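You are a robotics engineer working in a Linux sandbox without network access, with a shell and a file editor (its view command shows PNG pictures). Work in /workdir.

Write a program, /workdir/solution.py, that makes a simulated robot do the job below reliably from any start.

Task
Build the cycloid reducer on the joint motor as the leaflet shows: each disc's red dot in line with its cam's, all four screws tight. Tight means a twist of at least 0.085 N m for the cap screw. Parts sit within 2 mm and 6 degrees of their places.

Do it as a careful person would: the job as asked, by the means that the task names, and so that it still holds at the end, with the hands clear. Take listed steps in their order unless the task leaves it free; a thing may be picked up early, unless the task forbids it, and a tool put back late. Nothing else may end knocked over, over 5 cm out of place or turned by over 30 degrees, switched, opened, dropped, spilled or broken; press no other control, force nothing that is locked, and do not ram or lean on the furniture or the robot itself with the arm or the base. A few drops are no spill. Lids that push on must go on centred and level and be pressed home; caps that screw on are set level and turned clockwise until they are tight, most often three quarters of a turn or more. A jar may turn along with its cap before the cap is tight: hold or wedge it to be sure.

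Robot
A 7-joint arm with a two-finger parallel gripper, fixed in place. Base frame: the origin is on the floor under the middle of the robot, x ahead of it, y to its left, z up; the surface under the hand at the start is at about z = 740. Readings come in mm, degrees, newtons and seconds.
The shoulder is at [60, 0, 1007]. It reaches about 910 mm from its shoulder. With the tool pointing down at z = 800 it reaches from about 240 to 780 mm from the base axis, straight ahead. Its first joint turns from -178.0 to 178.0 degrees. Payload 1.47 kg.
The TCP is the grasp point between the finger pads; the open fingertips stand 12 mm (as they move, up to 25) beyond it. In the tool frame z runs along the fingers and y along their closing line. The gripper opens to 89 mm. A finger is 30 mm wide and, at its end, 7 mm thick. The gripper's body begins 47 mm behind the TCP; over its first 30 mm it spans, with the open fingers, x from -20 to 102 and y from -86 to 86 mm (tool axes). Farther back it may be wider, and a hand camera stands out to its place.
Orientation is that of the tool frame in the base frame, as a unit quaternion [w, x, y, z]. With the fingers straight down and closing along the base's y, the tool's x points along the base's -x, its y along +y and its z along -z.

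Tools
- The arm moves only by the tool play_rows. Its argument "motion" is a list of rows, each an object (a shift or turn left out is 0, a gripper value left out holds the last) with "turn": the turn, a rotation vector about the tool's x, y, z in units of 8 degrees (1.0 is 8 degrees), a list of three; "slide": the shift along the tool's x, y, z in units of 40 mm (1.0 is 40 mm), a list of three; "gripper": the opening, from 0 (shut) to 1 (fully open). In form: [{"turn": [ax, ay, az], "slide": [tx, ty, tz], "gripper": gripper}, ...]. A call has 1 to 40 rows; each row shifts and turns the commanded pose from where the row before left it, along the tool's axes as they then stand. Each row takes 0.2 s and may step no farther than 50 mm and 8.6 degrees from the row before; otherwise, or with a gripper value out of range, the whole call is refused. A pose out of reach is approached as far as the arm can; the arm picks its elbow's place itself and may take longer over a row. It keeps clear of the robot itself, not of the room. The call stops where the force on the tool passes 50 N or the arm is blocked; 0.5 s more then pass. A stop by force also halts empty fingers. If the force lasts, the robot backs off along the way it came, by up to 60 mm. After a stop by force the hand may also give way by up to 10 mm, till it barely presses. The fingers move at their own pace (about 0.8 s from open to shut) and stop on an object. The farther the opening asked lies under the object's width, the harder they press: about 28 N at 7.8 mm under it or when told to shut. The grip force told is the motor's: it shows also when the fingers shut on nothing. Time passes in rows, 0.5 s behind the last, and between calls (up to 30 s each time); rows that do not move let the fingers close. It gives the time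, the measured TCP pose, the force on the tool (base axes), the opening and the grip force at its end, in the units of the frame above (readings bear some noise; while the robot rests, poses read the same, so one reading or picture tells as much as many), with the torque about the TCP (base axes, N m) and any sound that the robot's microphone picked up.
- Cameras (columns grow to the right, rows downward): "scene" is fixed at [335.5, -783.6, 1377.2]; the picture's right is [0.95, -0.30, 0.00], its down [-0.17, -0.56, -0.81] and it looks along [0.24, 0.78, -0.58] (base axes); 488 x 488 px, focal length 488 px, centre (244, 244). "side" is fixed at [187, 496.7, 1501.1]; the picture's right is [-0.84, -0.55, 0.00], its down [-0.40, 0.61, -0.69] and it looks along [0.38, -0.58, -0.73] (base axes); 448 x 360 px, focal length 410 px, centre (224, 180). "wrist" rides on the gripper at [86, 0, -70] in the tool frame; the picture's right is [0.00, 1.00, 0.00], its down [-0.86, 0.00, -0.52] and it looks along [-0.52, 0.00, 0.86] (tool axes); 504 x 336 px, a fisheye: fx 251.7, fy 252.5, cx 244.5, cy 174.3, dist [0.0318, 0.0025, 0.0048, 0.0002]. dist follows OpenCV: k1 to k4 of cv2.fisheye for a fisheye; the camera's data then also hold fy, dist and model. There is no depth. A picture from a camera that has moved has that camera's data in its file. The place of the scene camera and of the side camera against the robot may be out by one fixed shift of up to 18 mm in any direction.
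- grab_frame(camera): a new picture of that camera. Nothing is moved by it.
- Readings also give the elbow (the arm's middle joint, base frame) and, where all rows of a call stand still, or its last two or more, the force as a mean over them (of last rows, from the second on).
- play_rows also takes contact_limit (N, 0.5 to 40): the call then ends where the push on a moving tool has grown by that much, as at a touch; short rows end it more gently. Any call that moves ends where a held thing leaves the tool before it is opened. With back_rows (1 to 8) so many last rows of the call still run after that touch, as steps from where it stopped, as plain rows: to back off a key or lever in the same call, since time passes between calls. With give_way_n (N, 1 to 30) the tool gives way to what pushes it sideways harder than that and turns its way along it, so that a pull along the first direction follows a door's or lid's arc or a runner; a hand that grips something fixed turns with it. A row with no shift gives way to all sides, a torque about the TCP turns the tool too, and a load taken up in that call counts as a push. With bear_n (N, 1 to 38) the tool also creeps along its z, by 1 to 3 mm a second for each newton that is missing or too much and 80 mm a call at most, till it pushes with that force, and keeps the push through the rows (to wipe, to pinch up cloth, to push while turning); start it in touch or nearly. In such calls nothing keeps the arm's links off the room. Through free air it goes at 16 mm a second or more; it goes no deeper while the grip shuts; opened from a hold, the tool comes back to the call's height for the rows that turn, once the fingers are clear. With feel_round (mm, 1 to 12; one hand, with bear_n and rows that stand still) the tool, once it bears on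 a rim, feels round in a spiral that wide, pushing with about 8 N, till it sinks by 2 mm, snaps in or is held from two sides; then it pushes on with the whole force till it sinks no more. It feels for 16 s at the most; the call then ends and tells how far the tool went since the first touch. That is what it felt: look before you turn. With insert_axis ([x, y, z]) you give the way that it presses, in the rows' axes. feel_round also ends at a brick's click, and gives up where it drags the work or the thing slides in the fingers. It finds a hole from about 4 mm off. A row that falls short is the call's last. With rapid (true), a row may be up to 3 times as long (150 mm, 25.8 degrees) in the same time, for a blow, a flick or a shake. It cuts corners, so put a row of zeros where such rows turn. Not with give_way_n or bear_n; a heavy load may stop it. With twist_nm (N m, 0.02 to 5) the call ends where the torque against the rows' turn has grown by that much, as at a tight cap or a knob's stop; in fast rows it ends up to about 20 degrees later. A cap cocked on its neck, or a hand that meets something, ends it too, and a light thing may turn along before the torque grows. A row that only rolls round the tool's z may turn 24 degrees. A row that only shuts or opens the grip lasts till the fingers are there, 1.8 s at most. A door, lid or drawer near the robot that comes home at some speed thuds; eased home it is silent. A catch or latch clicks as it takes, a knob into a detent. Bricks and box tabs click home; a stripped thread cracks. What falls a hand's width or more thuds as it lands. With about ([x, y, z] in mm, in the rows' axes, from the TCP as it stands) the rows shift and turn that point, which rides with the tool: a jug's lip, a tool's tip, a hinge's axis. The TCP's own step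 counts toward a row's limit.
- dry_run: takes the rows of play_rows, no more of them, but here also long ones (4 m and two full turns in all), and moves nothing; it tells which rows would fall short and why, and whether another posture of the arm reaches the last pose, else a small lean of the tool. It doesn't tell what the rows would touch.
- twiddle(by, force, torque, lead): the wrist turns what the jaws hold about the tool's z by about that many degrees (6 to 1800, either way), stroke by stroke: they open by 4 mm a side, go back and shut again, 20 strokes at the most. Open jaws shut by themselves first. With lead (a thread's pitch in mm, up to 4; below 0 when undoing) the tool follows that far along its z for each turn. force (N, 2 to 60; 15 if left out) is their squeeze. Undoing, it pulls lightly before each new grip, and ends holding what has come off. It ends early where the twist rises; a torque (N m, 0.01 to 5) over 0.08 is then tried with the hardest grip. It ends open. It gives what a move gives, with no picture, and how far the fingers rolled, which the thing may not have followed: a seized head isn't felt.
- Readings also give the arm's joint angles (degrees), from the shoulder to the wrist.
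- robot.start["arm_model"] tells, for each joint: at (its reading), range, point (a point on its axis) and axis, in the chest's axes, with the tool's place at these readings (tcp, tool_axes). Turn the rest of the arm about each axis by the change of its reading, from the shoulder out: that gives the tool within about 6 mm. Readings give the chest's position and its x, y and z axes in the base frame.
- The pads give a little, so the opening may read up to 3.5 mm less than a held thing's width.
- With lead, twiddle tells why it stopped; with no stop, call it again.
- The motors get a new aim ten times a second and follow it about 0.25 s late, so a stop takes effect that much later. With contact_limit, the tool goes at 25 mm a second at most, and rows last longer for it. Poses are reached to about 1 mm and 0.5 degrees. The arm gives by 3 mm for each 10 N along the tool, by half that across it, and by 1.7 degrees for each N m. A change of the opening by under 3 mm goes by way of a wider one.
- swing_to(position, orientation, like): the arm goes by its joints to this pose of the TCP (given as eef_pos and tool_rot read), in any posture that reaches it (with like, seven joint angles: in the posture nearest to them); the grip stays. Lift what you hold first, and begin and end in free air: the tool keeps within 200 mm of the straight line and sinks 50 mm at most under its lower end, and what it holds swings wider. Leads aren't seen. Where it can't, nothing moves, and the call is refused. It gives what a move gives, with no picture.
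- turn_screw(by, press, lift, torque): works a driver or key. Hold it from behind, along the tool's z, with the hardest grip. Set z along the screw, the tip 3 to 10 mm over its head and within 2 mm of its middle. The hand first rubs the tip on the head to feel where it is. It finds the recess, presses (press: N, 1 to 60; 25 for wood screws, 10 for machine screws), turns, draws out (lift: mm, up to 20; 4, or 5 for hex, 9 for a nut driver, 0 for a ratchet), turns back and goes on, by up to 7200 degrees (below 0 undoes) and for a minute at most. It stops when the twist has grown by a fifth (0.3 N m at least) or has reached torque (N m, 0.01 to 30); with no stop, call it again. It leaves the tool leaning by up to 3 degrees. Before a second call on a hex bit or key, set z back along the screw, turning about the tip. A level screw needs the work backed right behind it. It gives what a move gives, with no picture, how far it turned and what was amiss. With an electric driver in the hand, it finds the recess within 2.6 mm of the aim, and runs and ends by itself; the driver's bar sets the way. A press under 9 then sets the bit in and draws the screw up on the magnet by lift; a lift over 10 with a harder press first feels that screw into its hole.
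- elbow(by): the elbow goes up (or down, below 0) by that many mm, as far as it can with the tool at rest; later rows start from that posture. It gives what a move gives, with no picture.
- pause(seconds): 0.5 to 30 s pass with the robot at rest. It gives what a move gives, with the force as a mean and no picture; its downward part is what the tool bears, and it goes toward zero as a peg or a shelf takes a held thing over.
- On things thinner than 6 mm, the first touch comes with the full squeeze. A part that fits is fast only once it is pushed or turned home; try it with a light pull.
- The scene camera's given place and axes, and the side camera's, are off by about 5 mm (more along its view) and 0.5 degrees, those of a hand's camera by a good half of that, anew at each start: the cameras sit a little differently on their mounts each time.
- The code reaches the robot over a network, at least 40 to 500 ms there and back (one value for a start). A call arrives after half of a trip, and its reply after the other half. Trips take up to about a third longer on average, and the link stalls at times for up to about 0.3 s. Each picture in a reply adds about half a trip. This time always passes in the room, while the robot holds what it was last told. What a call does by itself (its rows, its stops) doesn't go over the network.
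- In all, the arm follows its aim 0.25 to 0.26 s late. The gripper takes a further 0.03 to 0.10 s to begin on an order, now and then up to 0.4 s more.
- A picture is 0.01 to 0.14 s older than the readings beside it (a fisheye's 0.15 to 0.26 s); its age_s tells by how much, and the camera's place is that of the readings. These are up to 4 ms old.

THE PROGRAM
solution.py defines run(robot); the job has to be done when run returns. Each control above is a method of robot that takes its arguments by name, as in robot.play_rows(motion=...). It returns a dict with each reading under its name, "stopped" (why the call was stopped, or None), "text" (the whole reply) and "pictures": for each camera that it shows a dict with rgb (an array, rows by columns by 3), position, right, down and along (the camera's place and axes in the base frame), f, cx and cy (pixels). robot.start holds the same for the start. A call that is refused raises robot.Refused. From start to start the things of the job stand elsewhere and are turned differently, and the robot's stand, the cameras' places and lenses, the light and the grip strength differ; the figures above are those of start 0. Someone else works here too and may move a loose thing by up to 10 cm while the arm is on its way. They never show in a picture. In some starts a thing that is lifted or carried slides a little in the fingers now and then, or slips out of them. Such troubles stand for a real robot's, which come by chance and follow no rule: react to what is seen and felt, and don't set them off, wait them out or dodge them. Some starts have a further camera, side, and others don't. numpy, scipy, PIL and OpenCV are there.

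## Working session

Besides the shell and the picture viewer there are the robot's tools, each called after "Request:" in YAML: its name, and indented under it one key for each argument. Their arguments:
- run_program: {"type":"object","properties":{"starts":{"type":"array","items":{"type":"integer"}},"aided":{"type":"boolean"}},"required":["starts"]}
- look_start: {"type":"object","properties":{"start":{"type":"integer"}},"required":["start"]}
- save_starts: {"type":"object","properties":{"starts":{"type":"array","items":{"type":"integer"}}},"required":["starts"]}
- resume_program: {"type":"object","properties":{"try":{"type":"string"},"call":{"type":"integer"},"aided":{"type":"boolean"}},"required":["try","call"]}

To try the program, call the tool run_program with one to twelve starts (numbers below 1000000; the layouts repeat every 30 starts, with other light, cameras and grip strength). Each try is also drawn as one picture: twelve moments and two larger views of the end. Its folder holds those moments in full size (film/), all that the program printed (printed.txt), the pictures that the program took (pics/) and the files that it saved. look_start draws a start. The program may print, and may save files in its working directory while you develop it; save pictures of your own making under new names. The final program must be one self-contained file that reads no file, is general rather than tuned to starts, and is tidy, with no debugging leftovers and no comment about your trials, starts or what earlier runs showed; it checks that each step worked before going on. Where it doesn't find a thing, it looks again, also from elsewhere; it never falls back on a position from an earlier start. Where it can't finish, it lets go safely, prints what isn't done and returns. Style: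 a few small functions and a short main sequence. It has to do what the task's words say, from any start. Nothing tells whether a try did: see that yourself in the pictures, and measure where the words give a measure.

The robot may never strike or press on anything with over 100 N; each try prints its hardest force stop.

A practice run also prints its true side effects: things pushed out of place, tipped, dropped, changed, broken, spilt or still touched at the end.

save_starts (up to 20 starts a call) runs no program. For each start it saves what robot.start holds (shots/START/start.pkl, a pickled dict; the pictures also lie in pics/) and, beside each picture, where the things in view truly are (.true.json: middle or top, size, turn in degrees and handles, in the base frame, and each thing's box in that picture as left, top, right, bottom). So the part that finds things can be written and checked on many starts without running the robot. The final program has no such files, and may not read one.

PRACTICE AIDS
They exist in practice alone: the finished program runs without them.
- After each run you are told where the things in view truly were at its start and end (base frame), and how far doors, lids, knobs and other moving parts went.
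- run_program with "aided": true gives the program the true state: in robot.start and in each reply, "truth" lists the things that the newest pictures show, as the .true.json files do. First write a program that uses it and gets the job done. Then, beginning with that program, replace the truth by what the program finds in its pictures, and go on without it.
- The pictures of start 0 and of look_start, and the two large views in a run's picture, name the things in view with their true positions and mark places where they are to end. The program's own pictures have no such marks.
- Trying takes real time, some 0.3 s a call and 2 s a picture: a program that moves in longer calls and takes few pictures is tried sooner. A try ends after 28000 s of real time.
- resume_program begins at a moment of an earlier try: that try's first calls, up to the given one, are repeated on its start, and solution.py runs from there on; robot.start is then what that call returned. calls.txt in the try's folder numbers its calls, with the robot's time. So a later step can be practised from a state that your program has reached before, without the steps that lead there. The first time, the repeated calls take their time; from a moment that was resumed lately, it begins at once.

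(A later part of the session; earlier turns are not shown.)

View /workdir/v/a.png

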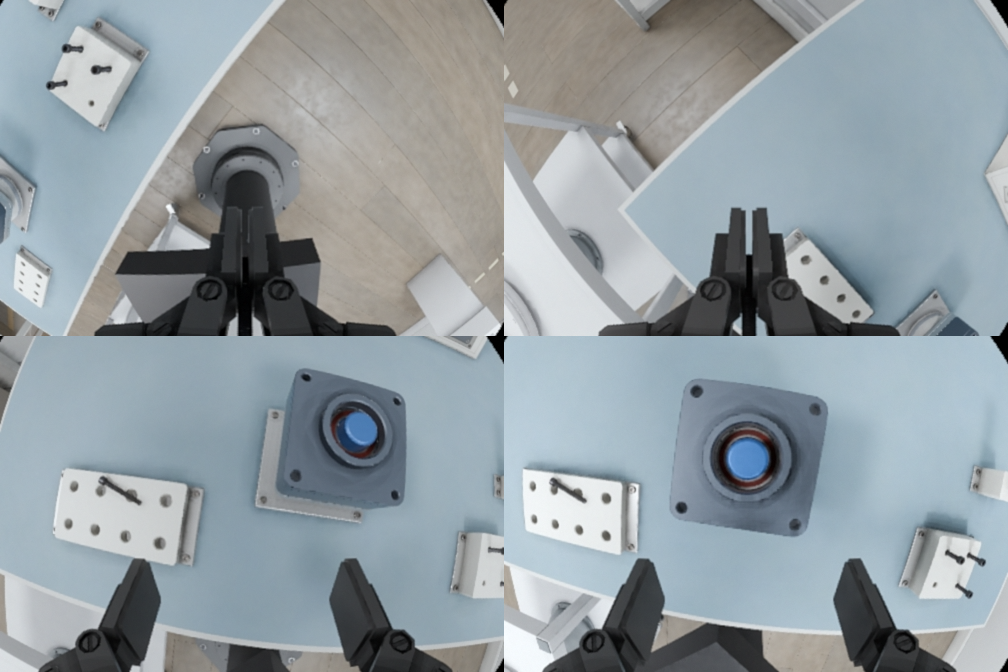

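```bash
cd /workdir && cat mk.sh && wc -l src/*.py && cat src/a.py src/b.py src/c.py
```

```text
cd /workdir; cat src/a.py src/b.py src/c.py src/d.py src/s.py src/t.py src/e.py > clean.py
if [ "$1" = clean ]; then cp clean.py solution.py; else cat clean.py src/dev.py > solution.py; fi
python3 -m py_compile solution.py && wc -l clean.py
python3 - <<'P'
import builtins,symtable
def walk(t,g):
    for s in t.get_symbols():
        if s.is_global() and s.is_referenced() and s.get_name() not in g and not hasattr(builtins,s.get_name()): print('undefined',s.get_name(),'in',t.get_name())
    for c in t.get_children(): walk(c,g)
t=symtable.symtable(open('solution.py').read(),'s','exec'); walk(t,{s.get_name() for s in t.get_symbols() if s.is_assigned() or s.is_imported() or s.is_namespace()})
P
  133 src/a.py
  206 src/b.py
  101 src/c.py
  101 src/d.py
   91 src/dev.py
  299 src/e.py
   72 src/s.py
  182 src/t.py
 1185 total
"""Builds the cycloid reducer on the joint motor. Lengths are in mm, angles in degrees."""
from collections import namedtuple
from contextlib import contextmanager, suppress
from itertools import product

import cv2
import numpy as np
from scipy.ndimage import map_coordinates
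from scipy.optimize import least_squares
from scipy.spatial.transform import Rotation

TABLE, PLATE, CLEAR = 740.0, 802.0, 868.0       # heights: table top, motor plate, above everything
SHOULDER = np.array([60.0, 0.0, 1007.0])
CAMERA = np.array([86.0, 0.0, -70.0])           # in the tool frame
UP = np.array([0.0, 0.0, 1.0])
CELL = 1.5                                      # of the plans of the table
LEVELS = np.arange(TABLE, CLEAR + 10, 3)        # at which dropped parts are looked for
TILTS = (-42, 60)                               # beyond these the camera or the wrist meets the table
SLANTS = ((0, 0), (0, 9), (0, -9), (15, -12), (25, -12), (35, -12), (48, -12), (60, -12))   # tilt, place on the pads

# rim: radius and height of a round edge; width, tips: the grip and its height; period: the part's symmetry;
# body: cylinders (radius, from, to); waists: (height, width) of the grips on it when it has tipped over
Kind = namedtuple('Kind', 'name count radius height rim width tips period body waists')
COVER = Kind('cover', 1, 58, 54, (26, 53.5), 52, 45.5, 90, ((52, 0, 43), (26, 43, 54)), ((50, 52),))
FLANGE = Kind('flange', 1, 25, 55, (25, 30.5), 24, 38, 90, ((25, 19, 31), (12, 31, 55)), ((25, 50), (45, 24)))
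BEARING = Kind('bearing', 1, 20, 10, (17.6, 9.5), 40, 3.5, 1, ((20, 0, 10),), ((5, 40),))
BRASS = Kind('brass cam', 1, 10, 10, (10, 9.5), 20, 2, 360, ((10, 0, 10),), ((5, 20),))
BLACK = BRASS._replace(name='black cam')
DISC = Kind('disc', 2, 31, 10, (10.3, 10.3), 59.3, 2, 360, ((29, 0, 10),), ((5, 59.3),))
ROLLER = Kind('roller', 8, 6, 44, (5.7, 43.5), 12, 33, 180, ((6, 0, 44),), ((35, 12), (22, 12)))
SCREW = Kind('screw', 4, 5, 56, (4.5, 55.5), 10, 48, 1, ((3, 0, 50), (5, 50, 56)), ((53, 10), (28, 6)))
LYING_ROLLER = ROLLER._replace(radius=22)

Part = namedtuple('Part', 'kind xy z turn lean score')      # its middle; a leaning one's foot points along turn
Pose = namedtuple('Pose', 'tcp heading tilt')
Grasp = namedtuple('Grasp', 'cost pose opening part use rest')  # use: fit, stand or lay; rest: tilt to set it down
Hold = namedtuple('Hold', 'kind width rims turn use rest')  # rims: in the tool frame; turn: from the hand's heading
Seat = namedtuple('Seat', 'kind xy turn entry foot')


class Mishap(Exception):
    """A step went wrong in a way that another attempt may mend."""


class Stuck(Exception):
    """The job can't go on."""


# ---------------------------------------------------------------- geometry

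def unit(angle):
    return np.stack([np.cos(np.radians(angle)), np.sin(np.radians(angle))], -1)


def bearing_of(vector):
    return np.degrees(np.arctan2(vector[1], vector[0]))


def wrap(angle, period=360):
    return (angle + period / 2) % period - period / 2


def azimuth(point):
    return bearing_of(point[:2] - SHOULDER[:2])


def apart(points, point):
    return np.linalg.norm(points[..., :2] - point[:2], axis=-1)


def at(xy, z):
    xy = np.asarray(xy, float)
    return np.concatenate([xy[..., :2], np.broadcast_to(z, xy.shape[:-1])[..., None]], -1)


def around(count, start=0.0):
    return unit(start + np.arange(count) * 360 / count)


def hand_axes(heading, tilt=0.0):
    """Fingers down, the camera's side towards heading, the fingers tilted to that side."""
    return Rotation.from_euler('ZYX', [heading, -tilt, 180], degrees=True).as_matrix()


def eye_pose(eye, heading, tilt):
    return Pose(eye - hand_axes(heading, tilt) @ CAMERA, heading, tilt)


def raised(pose, rise):
    return pose._replace(tcp=pose.tcp + rise * UP)


def standing(kind, xy, foot, turn=0.0, score=np.inf):
    return Part(kind, xy, foot + kind.height / 2, turn, 0.0, score)


def rims(part):
    """The middles of a part's foot and top, then points round its edges."""
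    kind = part.kind
    points = [at((0, 0), 0), at((0, 0), kind.height),
              *(at(radius * around(12), end) for radius, *ends in kind.body for end in ends)]
    return at(part.xy, part.z) + (kind.height / 2 * UP - np.vstack(points)) @ hand_axes(part.turn, part.lean).T


def finger_reach(opening):
    """How far the fingertips stand beyond the TCP."""
    return np.sqrt(56.7 ** 2 - ((opening - 17) / 2) ** 2) - 31.7


def hand_points(opening):
    """Points on the undersides of the fingers, the gripper, its camera and the wrist."""
    side, tip = opening / 2, finger_reach(opening)
    faces = [(-15, 15, side, side + 7, tip), (-15, 15, side, side + 13, tip - 15), (-15, 15, side, side + 18, tip - 35),
             (-8, 8, side, side + 32, tip - 52), (-8, 8, side, side + 45, tip - 68), (-22, 22, 0, 50, -47),
             (-37, 37, 0, 50, -62), (76, 112, 0, 15, -58), (-57, 0, 0, 18, -77), (-55, 55, 0, 55, -125)]
    return np.array([(x, sign * y, z) for x0, x1, y0, y1, z in faces for sign in (-1, 1)
                     for x in np.linspace(x0, x1, 5) for y in np.linspace(y0, y1, 3)])


def overreach(pose):
    """1 where the pose is too far for the arm, -1 where it is too near, else 0."""
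    down = hand_axes(pose.heading, pose.tilt)[:, 2]
    wrist = pose.tcp - 246.8 * down - SHOULDER
    span = np.hypot(wrist @ down, np.linalg.norm(np.cross(wrist, down)) - 76)
    return int(span > 628) - int(span < 170)


def within_reach(pose):
    while overreach(pose):
        pose = pose._replace(tcp=pose.tcp - 2 * overreach(pose) * at(unit(azimuth(pose.tcp)), 0))
    return pose


# ---------------------------------------------------------------- pictures

class View:
    """A picture with its camera; mount is the camera's small turn and shift on its seat."""

    def __init__(self, picture, mount, opening=None, pose=None):
        self.picture, self.mount, self.opening, self.pose = picture, mount, opening, pose
        self.clear = picture['rgb'].max(2) > 0
        if opening is not None:
            row, column = np.indices(self.clear.shape)
            aside = abs(column - picture['cx'])
            self.clear &= (row < 190) | (row < 315) & ((aside < 0.9 * opening) | (aside > opening + row - 165))

    def place(self):
        axes = np.column_stack([self.picture[name] for name in ('right', 'down', 'along')])
        turn = Rotation.from_rotvec(self.mount[:3], degrees=True).as_matrix()
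        return self.picture['position'] + axes @ self.mount[3:], axes @ turn

    def project(self, points):
        lens, (eye, axes) = self.picture, self.place()
        x, y, z = np.moveaxis((points - eye) @ axes, -1, 0)
        scale = 1 / np.maximum(z, 1e-3)
        if 'dist' in lens:
            off_axis = np.hypot(x, y) + 1e-9
            angle = np.arctan2(off_axis, z)
            scale = angle * np.polyval([*lens['dist'][::-1], 1], angle ** 2) / off_axis
        return np.stack([lens['f'] * x * scale + lens['cx'],
                         lens.get('fy', lens['f']) * y * scale + lens['cy']], -1)

    def mask(self, xy, radius, *ends):
        """Takes an upright cylinder out of sight."""
        hull = cv2.convexHull(np.int32(self.project(np.vstack([at(xy + radius * around(12), z) for z in ends]))))
        self.clear = cv2.fillConvexPoly(np.uint8(self.clear), hull, 0) > 0

    def sample(self, points):
        """The colours at a table of points, and which of them are in sight."""
        pixels = np.float32(self.project(points))
        colour = cv2.remap(np.float32(self.picture['rgb']), pixels, None, cv2.INTER_CUBIC, None, cv2.BORDER_REPLICATE)
        return colour.clip(0), cv2.remap(np.uint8(self.clear), pixels, None, cv2.INTER_NEAREST) > 0


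def tones(colour):
    """Brightness, warmth (red over blue) and redness (against yellow), as logarithms."""
    red, green, blue = np.moveaxis(np.log(np.float32(colour) + 8), -1, 0)
    return np.array([(red + green + blue) / 3, red - blue, red - 2 * green + blue])


def grid(middle, half, step=CELL):
    line = np.arange(-half, half + step / 2, step)
    return np.stack(np.meshgrid(middle[0] + line, middle[1] + line), -1)


def disc(outer, inner=-1.0):
    distance = np.linalg.norm(grid((0, 0), np.ceil(outer / CELL) * CELL), axis=2)
    return np.uint8((distance <= outer) & (distance > inner))


def ring(plan, outer, inner=-1.0):
    """Mean of a plan over a ring round each cell."""
    kernel = disc(outer, inner)
    return cv2.filter2D(np.float32(plan), -1, kernel / kernel.sum())


def opened(mask, radius):
    """The mask without what is narrower than a disc."""
    return np.uint8(depth(depth(mask) <= radius) <= radius) & np.uint8(mask)


def largest(mask):
    """The largest patch of a mask."""
    _, patches, sizes, _ = cv2.connectedComponentsWithStats(mask)
    return np.uint8(patches == np.r_[0, sizes[1:, -1]].argmax()) & mask


def depth(mask):
    """How far each cell lies inside a mask."""
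    return CELL * cv2.distanceTransform(np.uint8(mask), cv2.DIST_L2, cv2.DIST_MASK_PRECISE)


def beside(plan, offsets):
    """The values of a plan at these offsets from each cell."""
    return np.array([cv2.warpAffine(plan, np.float32([[1, 0, -x], [0, 1, -y]]), plan.shape[::-1],
                                    borderMode=cv2.BORDER_REPLICATE) for x, y in np.array(offsets) / CELL])


def blend(views, cells, z, score=lambda *planes: np.array(planes), doubt=1e-4):
    """Mean over the views of a score of their tones at height z; views from straight above count most."""
    total, weight = 0, doubt
    for view in views:
        eye = view.place()[0]
        colour, seen = view.sample(at(cells, z))
        share = seen * np.exp(-2 * ((cells - eye[:2]) ** 2).sum(2) / (eye[2] - z) ** 2)
        total, weight = total + share * score(*tones(colour)), weight + share
    return np.float32(total / weight)


def edge_offsets(view, middle, z, radius, span):
    """In 36 directions, how far outside a level circle the sharpest edge lies."""
    offsets = np.arange(-span - 0.3, span + 0.35, 0.1)
    colour = np.sqrt(view.sample(at(middle + (radius + offsets[:, None]) * around(36)[:, None], z))[0] + 10)
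    vivid = cv2.GaussianBlur(2 * colour - colour.mean(2, keepdims=True), (0, 1), 3)
    return offsets[3 + np.linalg.norm(np.gradient(vivid, axis=1), axis=2)[:, 3:-3].argmax(1)]


def fit_circle(view, middle, z, radius, reach=1.5):
    """Middle of a level round edge near the one given."""
    for span in (reach, 1.0, 1.0):
        edge = edge_offsets(view, middle, z, radius, span)
        fit = least_squares(lambda q: around(36) @ q[:2] + q[2] - edge, np.zeros(3), loss='cauchy', f_scale=0.3)
        middle = middle + fit.x[:2]
    return middle


def roundness(view, middle, z, radius):
    """The share of a level circle along which there is an edge."""
    edge = edge_offsets(view, middle, z, radius, 3.0)
    return max(np.mean(abs(edge - offset) < 0.45) for offset in np.arange(-1, 1.1, 0.25))


def find_circle(view, middle, z, radius):
    """Middle of a level round edge that may lie some mm off."""
    fits = [fit_circle(view, start, z, radius, 2.5) for start in (middle, *(middle + 3.5 * around(6)))]
    return max(fits, key=lambda xy: roundness(view, xy, z, radius))


def fit_holes(view, middle, turn, z, circle, radius):
    """Middle and turn of four holes on a circle."""
    for reach in (2.0, 1.0):
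        holes = np.array([fit_circle(view, hole, z, radius, reach) for hole in middle + circle * around(4, turn)])
        middle = holes.mean(0)
        turn += np.mean(wrap(bearing_of((holes - middle).T) - turn, 90))
    return middle, turn


def dot_bearing(view, middle, z, radius):
    """The way from middle to a red dot about that far from it."""
    cells = grid(middle, radius + 4, 0.25)
    red, green, _ = np.moveaxis(cv2.GaussianBlur(view.sample(at(cells, z))[0], (0, 0), 2), 2, 0)
    redness = red - green
    band = abs(apart(cells, middle) - radius) < 1.5
    near = apart(cells, cells[band][redness[band].argmax()]) < 4
    weight = (redness[near] - (redness[band].max() + np.median(redness[band])) / 2).clip(0)
    return bearing_of(weight @ cells[near] / weight.sum() - middle)


# ---------------------------------------------------------------- the motor

def table_direction(view):
    """Azimuth of the middle of the blue table top."""
    light, warm, _ = tones(view.picture['rgb'])
    white = np.median(warm[light > np.percentile(light, 75)])
    angles = np.arange(-150.0, 150.0)
    colour, seen = view.sample(at(SHOULDER[:2] + np.arange(330, 830, 5)[:, None, None] * unit(angles), TABLE))
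    blue = seen & (tones(colour)[1] < white - 0.12)
    return np.percentile(angles[np.nonzero(blue)[1]], [3, 97]).mean()


def hole_pattern(dark, count, radius):
    """Per cell, the score and turn of a ring of dark holes with light between them."""
    turns = np.linspace(0, 360 / count, 12, endpoint=False)
    scores = np.array([np.sort(beside(dark, radius * around(count, turn)), 0)[:count // 3].mean(0)
                       - beside(dark, radius * around(count, turn + 180 / count)).mean(0) for turn in turns])
    return scores.max(0), turns[scores.argmax(0)]


def pits(light, warm, red):
    return cv2.morphologyEx(ring(light, 3), cv2.MORPH_BLACKHAT, disc(9)).clip(0, 0.25)


def find_plate(views, cells):
    """Middle of the eight holes in the motor's plate, the way to its red dot, and a score."""
    score, turn = hole_pattern(blend(views, cells, PLATE, pits, 0.1), 8, 35)
    best = np.unravel_index(score.argmax(), score.shape)
    ways = turn[best] + np.arange(0, 360, 45)
    rim = cells[best] + np.arange(41, 47)[:, None, None] * unit(np.ravel(ways[:, None] + np.arange(-4, 5)))
    return cells[best], ways[blend(views, rim, PLATE)[2].max(0).argmax() // 9], score.max()


def plate_holes(middle, turn):
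    """Roller holes, then screw holes."""
    return middle + np.vstack([35 * around(8, turn), 53.03 * around(4, turn + 45)])


def calibrate(views, middle, turn):
    """Fits the plate's place and the hand camera's mount (shared by the views) to the plate's holes."""
    mount, radii, z = views[0].mount, [6.9] * 8 + [3.6] * 4, PLATE - 0.7
    state = np.r_[mount, middle, turn]

    def misfit(q):
        mount[:] = q[:6]
        holes = at(plate_holes(q[6:8], q[8])[:count], z)
        errors = [view.project(holes) - found for view, found in zip(views, pixels)]
        return np.r_[np.ravel(errors) / 0.3, q[:3] / 0.3, q[3:6] / 3]

    for count, reach in ((8, 2.5), (12, 1.5), (12, 1.0)):
        pixels = []
        for view in views:
            holes = plate_holes(state[6:8], state[8])[:count]
            if count == 8:
                holes += find_plate([view], grid(middle, 60))[0] - middle
            found = [fit_circle(view, hole, z, radius, reach) for hole, radius in zip(holes, radii)]
            pixels.append(view.project(at(found, z)))
        state = least_squares(misfit, state, loss='soft_l1').x
    return state[6:8], state[8], 0.3 * np.median(abs(misfit(state)))


# ---------------------------------------------------------------- the arm

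class Arm:
    """The robot's calls, with the last readings and what the hand holds."""

    def __init__(self, robot):
        self.robot, self.mount, self.hold = robot, np.zeros(6), None
        self.read(robot.start)

    def read(self, reply):
        w, x, y, z = reply['tool_rot']
        self.reply, self.tcp, self.width = reply, np.array(reply['eef_pos'], float), reply['grip_width']
        self.axes = Rotation.from_quat([x, y, z, w]).as_matrix()
        self.heading = bearing_of(self.axes[:2, 1]) + 90
        self.tilt = np.degrees(np.arctan2(self.axes[2, 0], -self.axes[2, 2]))
        return reply['stopped']

    def play(self, rows, **options):
        stopped = self.read(self.robot.play_rows(motion=rows, **options))
        if self.hold and (self.width < self.hold.width - 3 or 'left the tool' in (stopped or '')):
            name, self.hold = self.hold.kind.name, None
            self.play([{}] * 4)
            raise Mishap(f'the {name} slipped out of the fingers')
        return stopped

    def move(self, pose, opening=None, step=45, rest=0, **options):
        """Goes in a straight line, rolling the way that keeps the last joint in its range."""
        tcp, heading, tilt = within_reach(pose)
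        rolled = azimuth(self.tcp) - self.reply['joint angles'][6]
        first = rolled + wrap(self.heading - rolled)
        last = azimuth(tcp) + wrap(heading - azimuth(tcp))
        way = tcp - self.tcp
        count = int(max(np.linalg.norm(way) / step, np.hypot(last - first, tilt - self.tilt) / 7.5)) + 1
        rows, axes = [], self.axes
        for share in np.arange(1, count + 1) / count:
            after = hand_axes(first + share * (last - first), self.tilt + share * (tilt - self.tilt))
            rows.append({'slide': (way @ axes / count / 40).tolist(),
                         'turn': (Rotation.from_matrix(axes.T @ after).as_rotvec(degrees=True) / 8).tolist()})
            axes = after
        if opening is not None:
            rows[0]['gripper'] = float(np.clip(opening / 89, 0, 1))
        rows += [{}] * rest
        return any(self.play(rows[i:i + 40], **options) for i in range(0, len(rows), 40))

    def lift(self, rise, **options):
        return self.move(Pose(self.tcp + rise * UP, self.heading, self.tilt), **options)

    def travel(self, pose, opening=None, **options):
        """Goes to a pose by a way above everything on the table."""
        if abs(self.reply['joint angles'][2]) > 70 and not self.hold:
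            self.unwind(azimuth(self.tcp))
        height = CLEAR + 26
        if self.hold:
            hanging = np.vstack([self.hold.rims @ axes.T for axes in (self.axes, hand_axes(0, pose.tilt))])
            height = max(height, CLEAR - hanging[:, 2].min())
        if self.tcp[2] < height - 5:
            self.lift(height - self.tcp[2])
        if pose.tcp[2] < height - 5:
            self.move(pose._replace(tcp=at(pose.tcp, height)), opening)
        if self.move(pose, opening, **options):
            raise Mishap('the hand met something on its way')

    def settle(self, pose):
        """Takes out the error that a move leaves."""
        for gain in (1, 1 / 2, 1 / 3, 1 / 4):
            self.move(pose._replace(tcp=self.tcp + gain * (pose.tcp - self.tcp)))
            if apart(self.tcp, pose.tcp) < 0.35:
                break

    def lower(self, pose, margin, step=4, limit=5):
        """Feels its way down to a pose, centring that far above it; tells whether it touched."""
        if self.move(raised(pose, margin), step=5, contact_limit=5):
            return True
        self.settle(raised(pose, margin))
        return self.move(pose, step=step, contact_limit=limit)

    def grip(self, opening):
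        self.hold = None
        self.play([{'gripper': max(opening, 0) / 89}])

    def twiddle(self, by, force=20, torque=0.1):
        """Turns a screw with the fingers; tells whether the twist rose to that torque."""
        self.hold = None
        return 'torque asked for' in (self.read(self.robot.twiddle(by=by, force=force, torque=torque, lead=0.3)) or '')

    def unwind(self, way):
        """Takes the posture with the elbow up and the camera outwards, well above the table."""
        self.lift(max(0, 1000 - self.tcp[2]))
        x, y, z, w = Rotation.from_matrix(hand_axes(way)).as_quat().tolist()
        place = at(SHOULDER[:2] + 400 * unit(way), 1030).tolist()
        self.read(self.robot.swing_to(position=place, orientation=[w, x, y, z], like=[way, 0, 0, 110, 0, 70, 0]))

    def look(self):
        picture = self.robot.grab_frame(camera='wrist')['pictures']['wrist']
        return View(picture, self.mount, self.width, Pose(self.tcp, self.heading, self.tilt))

    def look_from(self, pose, opening=89):
        self.travel(pose, opening, rest=2)
        return self.look()
```

```bash
cd /workdir && cat src/d.py src/s.py
```

```text
# ---------------------------------------------------------------- finding the parts

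def bare_table(table):
    return lambda light, warm, red: (abs(warm - table[1] + 0.205) < 0.295) & (light > table[0] - 1)


def pale_spots(table):
    def score(light, warm, red):
        pale = ring(warm + light / 2, 2)
        steel = (ring(abs(red - table[2] - 0.05), 4.5) < 0.12) & (ring(light, 4) > table[0] - 0.35)
        return (steel * (ring(pale, 4.5) - np.sort(beside(pale, 9.5 * around(12)), 0)[-4])).clip(-0.05, 0.18)
    return score


def dark_spots(light, warm, red):
    return (np.sort(beside(light, 9 * around(12)), 0)[4] - ring(light, 4)).clip(0, 1)


def bars(plan, bare):
    """Per cell, the score and the way of a bright bar like a roller on the bare table."""
    turns, scores = np.arange(0, 180, 7.5), []
    for turn in turns:
        sides = 10 * around(2, turn + 90)
        ridge = np.minimum(plan - beside(plan, sides).max(0), beside(bare, sides).min(0))
        along = beside(ridge, np.outer([*np.linspace(-17, 17, 5), -30, 30], unit(turn)))
        scores.append(np.sort(along[:5], 0)[:2].mean(0) - along[5:].max(0).clip(0))
    return np.max(scores, 0), turns[np.argmax(scores, 0)]


def likeness(views, cells, table, bare):
    """For each kind, how much each cell looks like the middle of one (1 is just enough); the lying rollers' ways."""
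    light, warm, red = blend(views, cells, TABLE + 10)
    flange_warm, collar_light = blend(views, cells, TABLE + 31)[1], blend(views, cells, TABLE + 54)[0]
    holes = hole_pattern(-ring(light, 3), 4, 18.4)[0]
    pale_bars, ways = bars(ring(warm + light / 2, 3), bare)
    spots = blend(views, cells, TABLE + 44, pale_spots(table), 0.1)
    return ways, {
        COVER: (ring(collar_light, 40, 23) - ring(collar_light, 19)) / 0.7,
        FLANGE: (ring(flange_warm, 34, 28) - ring(flange_warm, 24)) / 0.35,
        BEARING: (ring(red, 18, 14) - np.maximum(ring(red, 10), ring(red, 26, 22))) / 0.15,
        BRASS: np.minimum(ring(red, 18, 13) - ring(red, 9), ring(warm, 9) - ring(warm, 18, 13)) / 0.08,
        BLACK: np.minimum(ring(light, 17, 13) - ring(light, 9), 6 * (ring(red, 9, 3) - ring(red, 17, 12))) / 0.42,
        DISC: np.minimum(holes, 3 * (ring(warm, 27, 12) - ring(warm, 38, 33))) / 0.24,
        LYING_ROLLER: pale_bars / 0.22,
        ROLLER: (ring(spots, 3) - 0.7 * ring(beside(spots, 15 * around(24)).max(0).clip(0), 2)) / 0.04,
        SCREW: blend(views, cells, TABLE + 60, dark_spots, 0.1) / 0.55}


def scan(views, cells, table, room):
    """The loose parts in sight where there is room for them, and how surely each cell is bare table."""
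    bare = blend(views, cells, TABLE + 4, bare_table(table), 0.1)
    sight = depth(blend(views, cells, TABLE + 30, lambda *_: 1.0, 0.1) > 0.4)
    ways, scores = likeness(views, cells, table, bare)
    parts = []
    for kind, score in scores.items():
        score = score * (sight > kind.radius + 8)
        if kind is not SCREW:
            score *= ring(bare, kind.radius + 15, kind.radius + 3) > 0.25
        for _ in range(kind.count + 3 * (kind.count > 2)):
            score *= room > min(0.7 * kind.radius, 15)
            best = np.unravel_index(score.argmax(), score.shape)
            if score[best] < 1:
                break
            parts.append(Part(ROLLER, cells[best], TABLE + 6, ways[best], 90, score[best]) if kind is LYING_ROLLER
                         else standing(kind, cells[best], TABLE + 4 * (kind is SCREW), score=score[best]))
            room = np.minimum(room, apart(cells, cells[best]) - kind.radius)
    return parts, bare


def measure(view, kind, xy, foot, locate=find_circle):
    """Middle and turn of a part that stands at about xy."""
    z, turn = foot + kind.rim[1], 0.0
    xy = locate(view, xy, z, kind.rim[0])
    if kind in (BRASS, BLACK):
        turn = dot_bearing(view, xy, z, 6.4)
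    elif kind is DISC:
        xy, turn = fit_holes(view, xy, dot_bearing(view, xy, z, 22) + 45, z, 18.4, 4.8)
        turn -= 45
    elif kind is COVER:
        light = tones(view.sample(at(xy + 53 * around(360).reshape(4, 90, 2), z - 10))[0])[0].sum(0)
        xy, turn = fit_holes(view, xy, np.argmin(light + np.roll(light, 2) + np.roll(light, -2)), z - 10, 53, 3.6)
        turn -= 45
    return xy, turn


def pin_turn(view, foot, heading):
    """Turn of a held flange, from the pins that show past its rim against the table."""
    cells = grid(foot, 30, 0.3)
    light, warm, _ = tones(view.sample(at(cells, foot[2] + 1))[0])
    ahead = (cells - foot[:2]) @ unit(heading) > 5
    beyond = ahead & (abs(apart(cells, foot) - 25) < 3)
    light, warm = light - np.median(light[beyond]), warm - np.median(warm[beyond])
    shown = ahead & (cv2.erode(np.uint8(warm > -0.15), np.ones((5, 5))) > 0)
    cells, odd = cells[shown], (abs(light) + abs(warm))[shown].clip(0, 0.15)

    def score(turn):
        gap = np.min([apart(cells, pin) for pin in foot[:2] + 18.4 * around(4, turn + 45)], 0)
        return (odd[gap < 2.5] - odd[abs(gap - 4.5) < 1.5].mean()).sum() / np.sqrt((gap < 2.5).sum() + 30)
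    return max(np.arange(0, 90, 0.5), key=score)


# ---------------------------------------------------------------- finding a part that has fallen

def novelty(kind, new, old, table):
    """How surely each point has changed, and to the colour of this kind of part."""
    shift = new - old
    shift -= np.median(shift.reshape(3, -1), 1)[:, None]
    light, warm, _ = new - table[:, None]
    if kind in (BLACK, SCREW, COVER):
        return np.minimum(-shift[0] / 0.3 - 0.3, -light / 0.2 - 1.5).clip(0, 1)
    hue = -warm / 0.15 - 1 if kind is FLANGE else warm / 0.06 - 0.5
    return np.minimum(np.linalg.norm(shift.T / [0.25, 0.1, 0.1], axis=1) - 0.3, hue).clip(0, 1)


def changes(kind, pairs, cells, table):
    """Per level and cell, how far the pairs of later and earlier views agree that such a part has come there."""
    plane, plans = TABLE + 35, []
    for new, old in pairs:
        (colour, seen), (before, known) = new.sample(at(cells, plane)), old.sample(at(cells, plane))
        eye, seen, plan = new.place()[0], seen & known, np.zeros(cells.shape, np.float32)
        share = np.exp(-(apart(cells[seen], eye) / (eye[2] - plane)) ** 2)
        plan[seen] = np.c_[share * novelty(kind, tones(colour[seen]), tones(before[seen]), table), share]
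        plans.append((plan, eye))
    volume = np.zeros((len(LEVELS), *cells.shape[:2]), np.float32)
    for level, z in zip(volume, LEVELS):
        total = 0
        for plan, eye in plans:
            scale, under = (eye[2] - z) / (eye[2] - plane), (eye[:2] - cells[0, 0]) / CELL
            total += cv2.warpAffine(plan, np.c_[scale * np.eye(2), (1 - scale) * under], plan.shape[1::-1])
        level[:] = total[..., 0] / (total[..., 1] + 0.2)
    return volume


def probes(kind, random):
    """Points just inside and just outside a part's surface, in its own frame."""
    points = random.uniform(-1, 1, (20000, 3)) * [kind.radius + 6, kind.radius + 6, kind.height / 2 + 6]
    out, up = np.hypot(*points.T[:2]), kind.height / 2 - points[:, 2]
    beyond = np.min([np.max([out - radius, low - up, up - high], 0) for radius, low, high in kind.body], 0)
    return points[(beyond > -4) & (beyond < -0.5)][:200], points[(beyond > 1.5) & (beyond < 5.5)][:300]


def fit_stray(kind, volume, cells, ceiling):
    """The place and lean of a part that best explain the changes, by a random search that narrows."""
    random = np.random.default_rng(0)
    inside, outside = probes(kind, random)
    corner, steps = at(cells[0, 0], TABLE), np.array([CELL, CELL, LEVELS[1] - LEVELS[0]])

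    def read(plan, points):
        return map_coordinates(plan, ((points - corner) / steps).T[plan.ndim - 1::-1], order=1, mode='nearest')

    def score(states):
        axes = Rotation.from_euler('ZYX', states[:, 3:] @ [[1, 0, 0], [0, -1, 0]] + [0, 0, 180], degrees=True)
        within, without = (states[:, None, :3] + points @ axes.inv().as_matrix() for points in (inside, outside))
        low = within[..., 2].min(1) - 1
        afloat = np.maximum(TABLE - low, low - read(ceiling, states[:, :3]))
        return read(volume, within).mean(0) - read(volume, without).mean(0) - afloat.clip(0) / 50

    low_enough = LEVELS[:, None, None] < ceiling + kind.radius + 20
    likely = np.argwhere(low_enough & (volume >= volume.max(where=low_enough, initial=0) / 4))
    weight = volume[tuple(likely.T)].astype(float) ** 4 + 1e-12
    seeds = random.choice(likely, 8000, p=weight / weight.sum())
    states = np.c_[corner + seeds[:, ::-1] * steps, random.uniform(0, 1, (8000, 2)) * [360, 180]]
    for spread in np.geomspace(8, 0.3, 16):
        scores = np.concatenate([score(batch) for batch in np.array_split(states, 8)])
        best = states[np.argsort(scores)[-int(5 + 25 * spread):]]
        states = np.vstack([best, random.choice(best, 1500) + random.normal(0, spread, (1500, 5)) * [1, 1, 1, 3, 3]])
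    x, y, z, turn, lean = best[-1]
    lean = wrap(lean, 180 * len(kind.body))
    turn, lean = wrap(turn + 180 * (lean < 0)), abs(lean)
    level_rod = kind in (ROLLER, SCREW) and abs(lean - 89) < 8
    return Part(kind, np.array([x, y]), z, turn, 89 if level_rod else lean, score(best)[-1])
```

```bash
cd /workdir && cat src/t.py src/dev.py
```

```text
# ---------------------------------------------------------------- the bench

class Bench:
    """What is known of the table: the motor, the heights of the fixed things, the parts, earlier pictures."""

    def __init__(self, arm):
        self.arm, self.sweeps, self.socket, self.built, self.motor_views = arm, 0, None, [], []
        self.way = table_direction(View(arm.robot.start['pictures']['scene'], np.zeros(6)))
        self.cells = grid(SHOULDER[:2] + 520 * unit(self.way), 560)
        self.table_views = self.find_motor()
        self.table = np.median(blend(self.table_views, grid(self.motor, 150, 5), TABLE).reshape(3, -1), 1)
        self.map_table(self.table_views)
        self.first_parts = list(self.parts)
        for view in self.table_views:
            view.mask(self.motor, 66, PLATE, CLEAR - 8)

    def sweep(self):
        """Pictures of the whole table, each time from other places."""
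        shift, self.sweeps = (0, -8, 8, -4, 4)[self.sweeps % 5], self.sweeps + 1
        self.arm.unwind(self.way)
        return [self.arm.look_from(Pose(at(SHOULDER[:2] + (radius + 3 * shift) * unit(way), 940), way, tilt), 0)
                for radius, tilt, first, count in ((305, 8, -58, 6), (455, 15, 50, 6), (600, 28, -42, 7))
                for way in self.way + shift + np.linspace(first, -first, count)]

    def find_motor(self):
        """Finds the motor's plate, and tunes the hand camera on it."""
        for _ in range(3):
            views = self.sweep()
            middle, turn, score = find_plate(views, self.cells)
            if score < 0.1:
                continue
            close = []
            for heading, ahead, aside, z, tilt in (
                    (0, 0, 0, 1040, 15), (0, 0, 70, 970, 15), (0, 60, 0, 960, 0), (0, 0, -70, 970, 15),
                    (110, 15, 60, 970, 12), (110, 15, -50, 970, 12), (-110, 15, 50, 970, 12), (-110, 15, -60, 970, 12)):
                heading += azimuth(middle)
                eye = at(middle + ahead * unit(heading) + aside * unit(heading + 90), z)
                self.arm.move(eye_pose(eye, heading, tilt), 89, rest=2)
                close.append(self.arm.look())
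            self.motor, self.turn, misfit = calibrate(close, *find_plate(close[:1], grid(middle, 70))[:2])
            if misfit < 0.5:
                return views
        raise Stuck('the motor was not found')

    def room(self, cells):
        return np.minimum(apart(cells, self.motor) - 56, 870 - apart(cells, SHOULDER))

    def map_table(self, views):
        """Maps the table top and the heights of the racks, the leaflet, the key and the motor; lists the parts."""
        parts, bare = scan(views, self.cells, self.table, self.room(self.cells))
        open_table = largest(opened(bare > 0.3, 8))
        self.top = cv2.fillConvexPoly(0 * open_table, cv2.convexHull(cv2.findNonZero(open_table)), 1) > 0
        far = apart(self.cells, SHOULDER) > apart(self.motor, SHOULDER) + 60
        leaflet = largest(opened((open_table == 0) & far, 30))
        orange = blend(views, self.cells, 855, lambda light, warm, red: warm > self.table[1] + 0.5, 0.02) > 0.4
        self.key = cv2.dilate(largest(opened(orange & (depth(self.top) > 60), 5)), disc(10))
        self.usable = (depth(leaflet == 0) > 6) & (depth(~self.top) < 8)
        self.parts = [part for part in parts if self.usable[self.index(part.xy)]]
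        fixed = (bare < 0.3) & self.top
        for part in self.parts:
            fixed &= (part.kind is SCREW) | (apart(self.cells, part.xy) > apart(rims(part), part.xy).max() + 3)
        fixed = opened(fixed, 5)
        off_motor = abs((self.cells - self.motor) @ around(4, self.turn).T).max(2)
        self.heights = TABLE + np.max([
            np.where(off_motor < 70, 8, 25) * fixed, 1.5 * depth(leaflet), 125 * self.key,
            *(32 * fixed * (apart(self.cells, part.xy) < 35) for part in self.parts if part.kind is SCREW),
            (PLATE - TABLE) * (off_motor < 47), 92 * (off_motor < 6)], 0)

    def chart(self, views, cells, room=np.inf):
        """The parts that these views show."""
        parts = scan(views, cells, self.table, np.minimum(self.room(cells), room))[0]
        return [part for part in parts if self.usable[self.index(part.xy)]]

    def index(self, points):
        """The rows and columns of the cells under these points."""
        steps = np.rint((points[..., 1::-1] - self.cells[0, 0, ::-1]) / CELL)
        return tuple(steps.astype(int).clip(0, len(self.cells) - 1).T)

    def forget(self, part):
        self.parts = [other for other in self.parts if other is not part]

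    def relief(self):
        """The heights with the loose and the built-in parts."""
        heights = self.heights
        for part in self.parts + self.built:
            reach = apart(rims(part), part.xy).max() if part.lean else part.kind.radius
            heights = np.maximum(heights, rims(part)[:, 2].max() * (apart(self.cells, part.xy) < reach))
        return heights

    def safest(self, choices):
        """Of some (cost, pose, opening, ...), the best that the arm reaches with the hand clear of everything."""
        heights, blur = self.relief(), np.vstack([radius * around(8, 15 * radius) for radius in (2, 4, 7)])

        def total(choice):
            cost, pose, opening = choice[:3]
            roll = abs(wrap(pose.heading - azimuth(pose.tcp)))
            if overreach(pose) or overreach(raised(pose, 50)) or roll > 140:
                return np.inf
            points = pose.tcp + hand_points(opening) @ hand_axes(pose.heading, pose.tilt).T
            hits = (heights[self.index(points[:, None, :2] + blur)] > np.maximum(points[:, 2] - 1, TABLE)).mean(0)
            return cost + roll / 3000 + hits.max() + hits.sum() / 50

        best = min(choices, key=total, default=None)
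        if best is None or total(best) == np.inf:
            raise Mishap('a part is out of reach')
        return best

    def free_spot(self, near):
        """A bare place in easy reach."""
        room = depth(self.top & (self.relief() == TABLE))
        worth = room.clip(0, 90) - apart(self.cells, near) / 20 - abs(apart(self.cells, SHOULDER) - 500).clip(110)
        return self.cells[np.unravel_index(worth.argmax(), worth.shape)]

    def look_round(self, xy):
        """Brings the list of parts up to date round a place."""
        way, tilt = azimuth(xy), np.interp(apart(xy, SHOULDER), (400, 750), (12, 25))
        views = [self.arm.look_from(eye_pose(at(xy + aside * unit(way + 90), 1000), way, tilt)) for aside in (50, -50)]
        cells = grid(xy, 150)
        found = self.chart(views, cells, 80 - apart(cells, xy))
        kept = [old for old in self.parts if apart(old.xy, xy) > 60 or old.kind in (ROLLER, SCREW) and not old.lean]
        self.parts = found + [old for old in kept if all(apart(old.xy, new.xy) > (23 if new.lean else 10) for new in found)]

    def look_down(self, xy, top):
        """A picture from straight above a place, from as low as is safe."""
        choices = [(z / 2000 + tilt / 1000 + apart(pose.tcp, within_reach(pose).tcp) / 200, within_reach(pose), 89)
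                   for z in (max(top + 135, 915), 950, 1000) for tilt in (18, 28) for turn in (0, -50, 50, -100, 100)
                   for pose in [eye_pose(at(xy, z), azimuth(xy) + turn, tilt)]]
        return self.arm.look_from(self.safest(choices)[1])

    def examine(self, part):
        """The part as measured from close by, or None if it doesn't stand there."""
        if part.lean:
            return part
        kind, foot = part.kind, part.z - part.kind.height / 2
        view = self.look_down(part.xy, foot + kind.height)
        xy, turn = measure(view, kind, part.xy, foot)
        self.forget(part)
        if roundness(view, xy, foot + kind.rim[1], kind.rim[0]) > (0.6 if kind is FLANGE else 0.38):
            self.parts.append(part._replace(xy=xy, turn=turn))
            return self.parts[-1]

    def find(self, kind):
        """A part of this kind, as just seen and measured."""
        def known():
            return [part for part in self.parts if part.kind is kind]

        for again in (False, True):
            if again:
                self.parts = self.chart(self.sweep(), self.cells)
            for _ in range(6):
                if not known():
                    break
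                guess = max(known(), key=lambda part: part.score).xy
                self.look_round(guess)
                part = min(known(), key=lambda part: apart(part.xy, guess), default=None)
                if part and apart(part.xy, guess) < 25 and (part := self.examine(part)):
                    return part
        raise Mishap(f'no {kind.name} was found')

    def note_motor(self):
        """Pictures of the motor as it is now, to compare later ones with."""
        way = azimuth(self.motor)
        self.motor_views = [self.arm.look_from(eye_pose(at(self.motor + out * unit(way + side), 1000), way, tilt))
                            for side, out, tilt in ((130, 100, 34), (50, 100, 5), (-50, 100, 5), (-130, 100, 34), (0, 0, 18))]

    def search(self, kind):
        """Takes the earlier pictures anew; gives a part of this kind that has come to lie amiss, if there is one."""
        self.arm.unwind(self.way)
        before = self.table_views + self.motor_views
        views = [self.arm.look_from(view.pose, view.opening) for view in before]
        self.parts = self.chart(views, self.cells)
        for part in list(self.parts):
            moved = all(apart(part.xy, first.xy) > 6 for first in self.first_parts if first.kind is part.kind)
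            if (moved or part.kind is kind) and not part.lean and (part := self.examine(part)):
                for view in views:
                    view.mask(part.xy, part.kind.radius + 3, TABLE, rims(part)[:, 2].max() + 3)
        ceiling = cv2.dilate(np.float32(np.where(self.key, TABLE, self.relief())), disc(15)) * self.usable
        stray = fit_stray(kind, changes(kind, zip(views, before), self.cells, self.table), self.cells, ceiling)
        missing = sum(part.kind is kind for part in self.parts + self.built) < kind.count
        if stray.score > (0.15 if missing else 0.38):
            self.parts = [part for part in self.parts if not part.lean or apart(part.xy, stray.xy) > 12]
            return stray


import pickle, time, traceback
LOG=open('log.txt','w'); SHOTS=[]; PK=open('shots.pkl','wb'); TAG=['']; ARM=[None]; TRUTH=[None]
def fmt(x):
    if isinstance(x,Kind): return x.name.replace(' ','_')
    if isinstance(x,(Arm,Bench,View)): return ''
    if isinstance(x,np.ndarray): return '['+' '.join('%.1f'%v for v in x.ravel()[:8 if x.ndim<2 else 3])+']'
    if isinstance(x,(float,np.floating)): return '%.1f'%x
    if isinstance(x,(tuple,list)): return '('+' '.join(fmt(v) for v in x[:20])+')'
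    return str(x)
def log(*a): _print('%6.1f #%d'%(ARM[0].reply['t'] if ARM[0] else 0,CALLS[0]),*[fmt(x) for x in a],file=LOG,flush=True)
CALLS=[0]
class Counted:
    def __init__(s,r): s.r=r; s.start=r.start; s.Refused=r.Refused
    def __getattr__(s,n):
        def f(**k):
            r=getattr(s.r,n)(**k); CALLS[0]+=1
            for l in r.get('text','').split('\n'):
                if any(w in l for w in ('thud','click','crack','sound')): log('    sound',l[:200])
            U=r.get('truth') if isinstance(r,dict) else None
            if U: TRUTH[0]=U['things'] if isinstance(U,dict) else U
            if n in('twiddle',) or 'bear_n' in k or (r.get('stopped') and 'changed by as much' not in r['stopped']):
                log('   ',n,{a:b for a,b in k.items() if a!='motion'},np.array(r['eef_pos']),'F',np.array(r['force']),'w',r['grip_width'],r.get('fingers rolled',''),(r['stopped'] or '')[:90 if n!='twiddle' else 300])
            elif 'contact_limit' in k: log('    touch' if r['stopped'] else '    free',np.array(r['eef_pos']),'F',np.array(r['force']))
            return r
        return f
def near(xy,kind=None):
    T=[t for t in TRUTH[0] or [] if kind is None or kind.name.split()[-1] in t['name'] and (kind not in (BRASS,BLACK) or kind.name in t['name'])]
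    if not T: return ''
    t=min(T,key=lambda t:apart(np.array(t['centre']),xy)); return 'true',np.array(t['centre'])-at(xy,0),t['yaw'],t['tilt'],t.get('foot_top_z')
def _look(self):
    c=self.robot.grab_frame(camera='wrist')['pictures']['wrist']
    SHOTS.append(0); pickle.dump(dict(c,rgb=cv2.imencode('.png',c['rgb'])[1],tcp=self.tcp,R=self.axes,tag=TAG[0],truth=TRUTH[0],width=self.width,mount=self.mount.copy(),t=self.reply['t']),PK); PK.flush()
    return View(c,self.mount,self.width,Pose(self.tcp,self.heading,self.tilt))
Arm.look=_look
def trace(owner,name,after):
    f=getattr(owner,name) if owner else globals()[name]
    def g(*a,**k):
        old=TAG[0]; TAG[0]=name
        try: r=f(*a,**k)
        except Exception as e: log('!',name,repr(e)); raise
        finally: TAG[0]=old
        x=after(r,*a)
        if x: log(*x)
        return r
    setattr(owner,name,g) if owner else globals().__setitem__(name,g)
_init=Arm.__init__
def init(self,robot): _init(self,robot); ARM[0]=self
Arm.__init__=init
trace(Bench,'sweep',lambda r,b:('sweep',b.way))
trace(None,'calibrate',lambda r,*a:('calib %.2f %.2f %.2f %.3f'%(*r[0],r[1],r[2]),a[0][0].mount.round(2).tolist()))
trace(Bench,'find_motor',lambda r,b:None)
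def plist(P): return ' '.join('%s%s%.1f'%(p.kind.name[:3]+'_'*bool(p.lean),fmt(p.xy.round()).replace('.0',''),p.score) for p in P)
trace(Bench,'map_table',lambda r,b,v:('chart',plist(b.parts)))
trace(Bench,'chart',lambda r,b,v,*_:len(v)>2 and ('chart',plist(r)))
trace(Bench,'look_round',lambda r,b,xy:('  round',xy,'shot',len(SHOTS)-2,' '.join('%s%s%.1f'%(p.kind.name[:3]+'_'*bool(p.lean),fmt(p.xy-xy),p.score) for p in b.parts if apart(p.xy,xy)<70)))
trace(Bench,'look_down',lambda r,b,xy,top:None)
trace(Bench,'note_motor',lambda r,b:None)
trace(Bench,'examine',lambda r,b,p:r is None and ('  REJECT',p.kind,p.xy,'shot',len(SHOTS)-1,*near(p.xy,p.kind)))
trace(Bench,'find',lambda r,b,k:('  find',r.kind,r.xy,r.turn,'shot',len(SHOTS)-1,*near(r.xy,r.kind)))
trace(Bench,'search',lambda r,b,k:('  search',k,bool(r),'shot',len(SHOTS)))
trace(None,'fit_stray',lambda r,k,*_:('  stray',r[:5],'%.2f'%r.score,*near(r.xy,k)))
trace(Bench,'safest',lambda r,b,c:r[2]!=89 and ('  pose',r[1].tcp,'rel %.0f'%wrap(r[1].heading-azimuth(r[1].tcp)),'t',r[1].tilt,r[2],*r[4:]))
trace(None,'pick',lambda r,a,*_:('  held',a.hold,'w',a.width,np.array(a.reply['joint angles']).round()))
trace(None,'set_down',lambda r,a,b:('  set down',b.parts[-1].xy))
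trace(None,'pin_turn',lambda r,v,foot,h:('  pins',r,'shot',len(SHOTS)-1,*near(foot,FLANGE)))
trace(None,'sink',lambda r,a,home,e:('  sink',a.tcp-home.tcp,'rel %.0f'%wrap(a.heading-azimuth(a.tcp))))
trace(None,'measure',lambda r,v,k,xy,f,*_:f>TABLE+10 and ('  seated',r[0]-xy,r[1],'shot',len(SHOTS)-1,*near(xy,k)))
trace(None,'top_error',lambda r,a,s:('  top',r))
trace(None,'tighten',lambda r,a,s:('TIGHT',r))
trace(None,'fit',lambda r,a,b,s:('FIT',s.kind))
_print=print
def print(*a,**k):
    _print(*a,**k)
    if not k: log('PRINT',*a)
trace(Arm,'unwind',lambda r,a,w:('  unwind',np.array(a.reply['joint angles']).round()))
_play=Arm.play
def play(self,rows,**k):
    h=self.hold
    try: return _play(self,rows,**k)
    except Mishap:
        log('SLIP',h.kind,self.tcp,TAG[0]); self.robot.grab_frame(camera='scene')
        log('SLIP truth',[(t['centre'],t['yaw'],t['tilt']) for t in TRUTH[0] or [] if h.kind.name.split()[-1] in t['name']]); raise
Arm.play=play
_run=run
def run(robot):
    try: _run(Counted(robot))
    except Exception: log(traceback.format_exc()); raise
    finally:
        import resource; log('END',resource.getrusage(0).ru_maxrss//1024,'MB')
```

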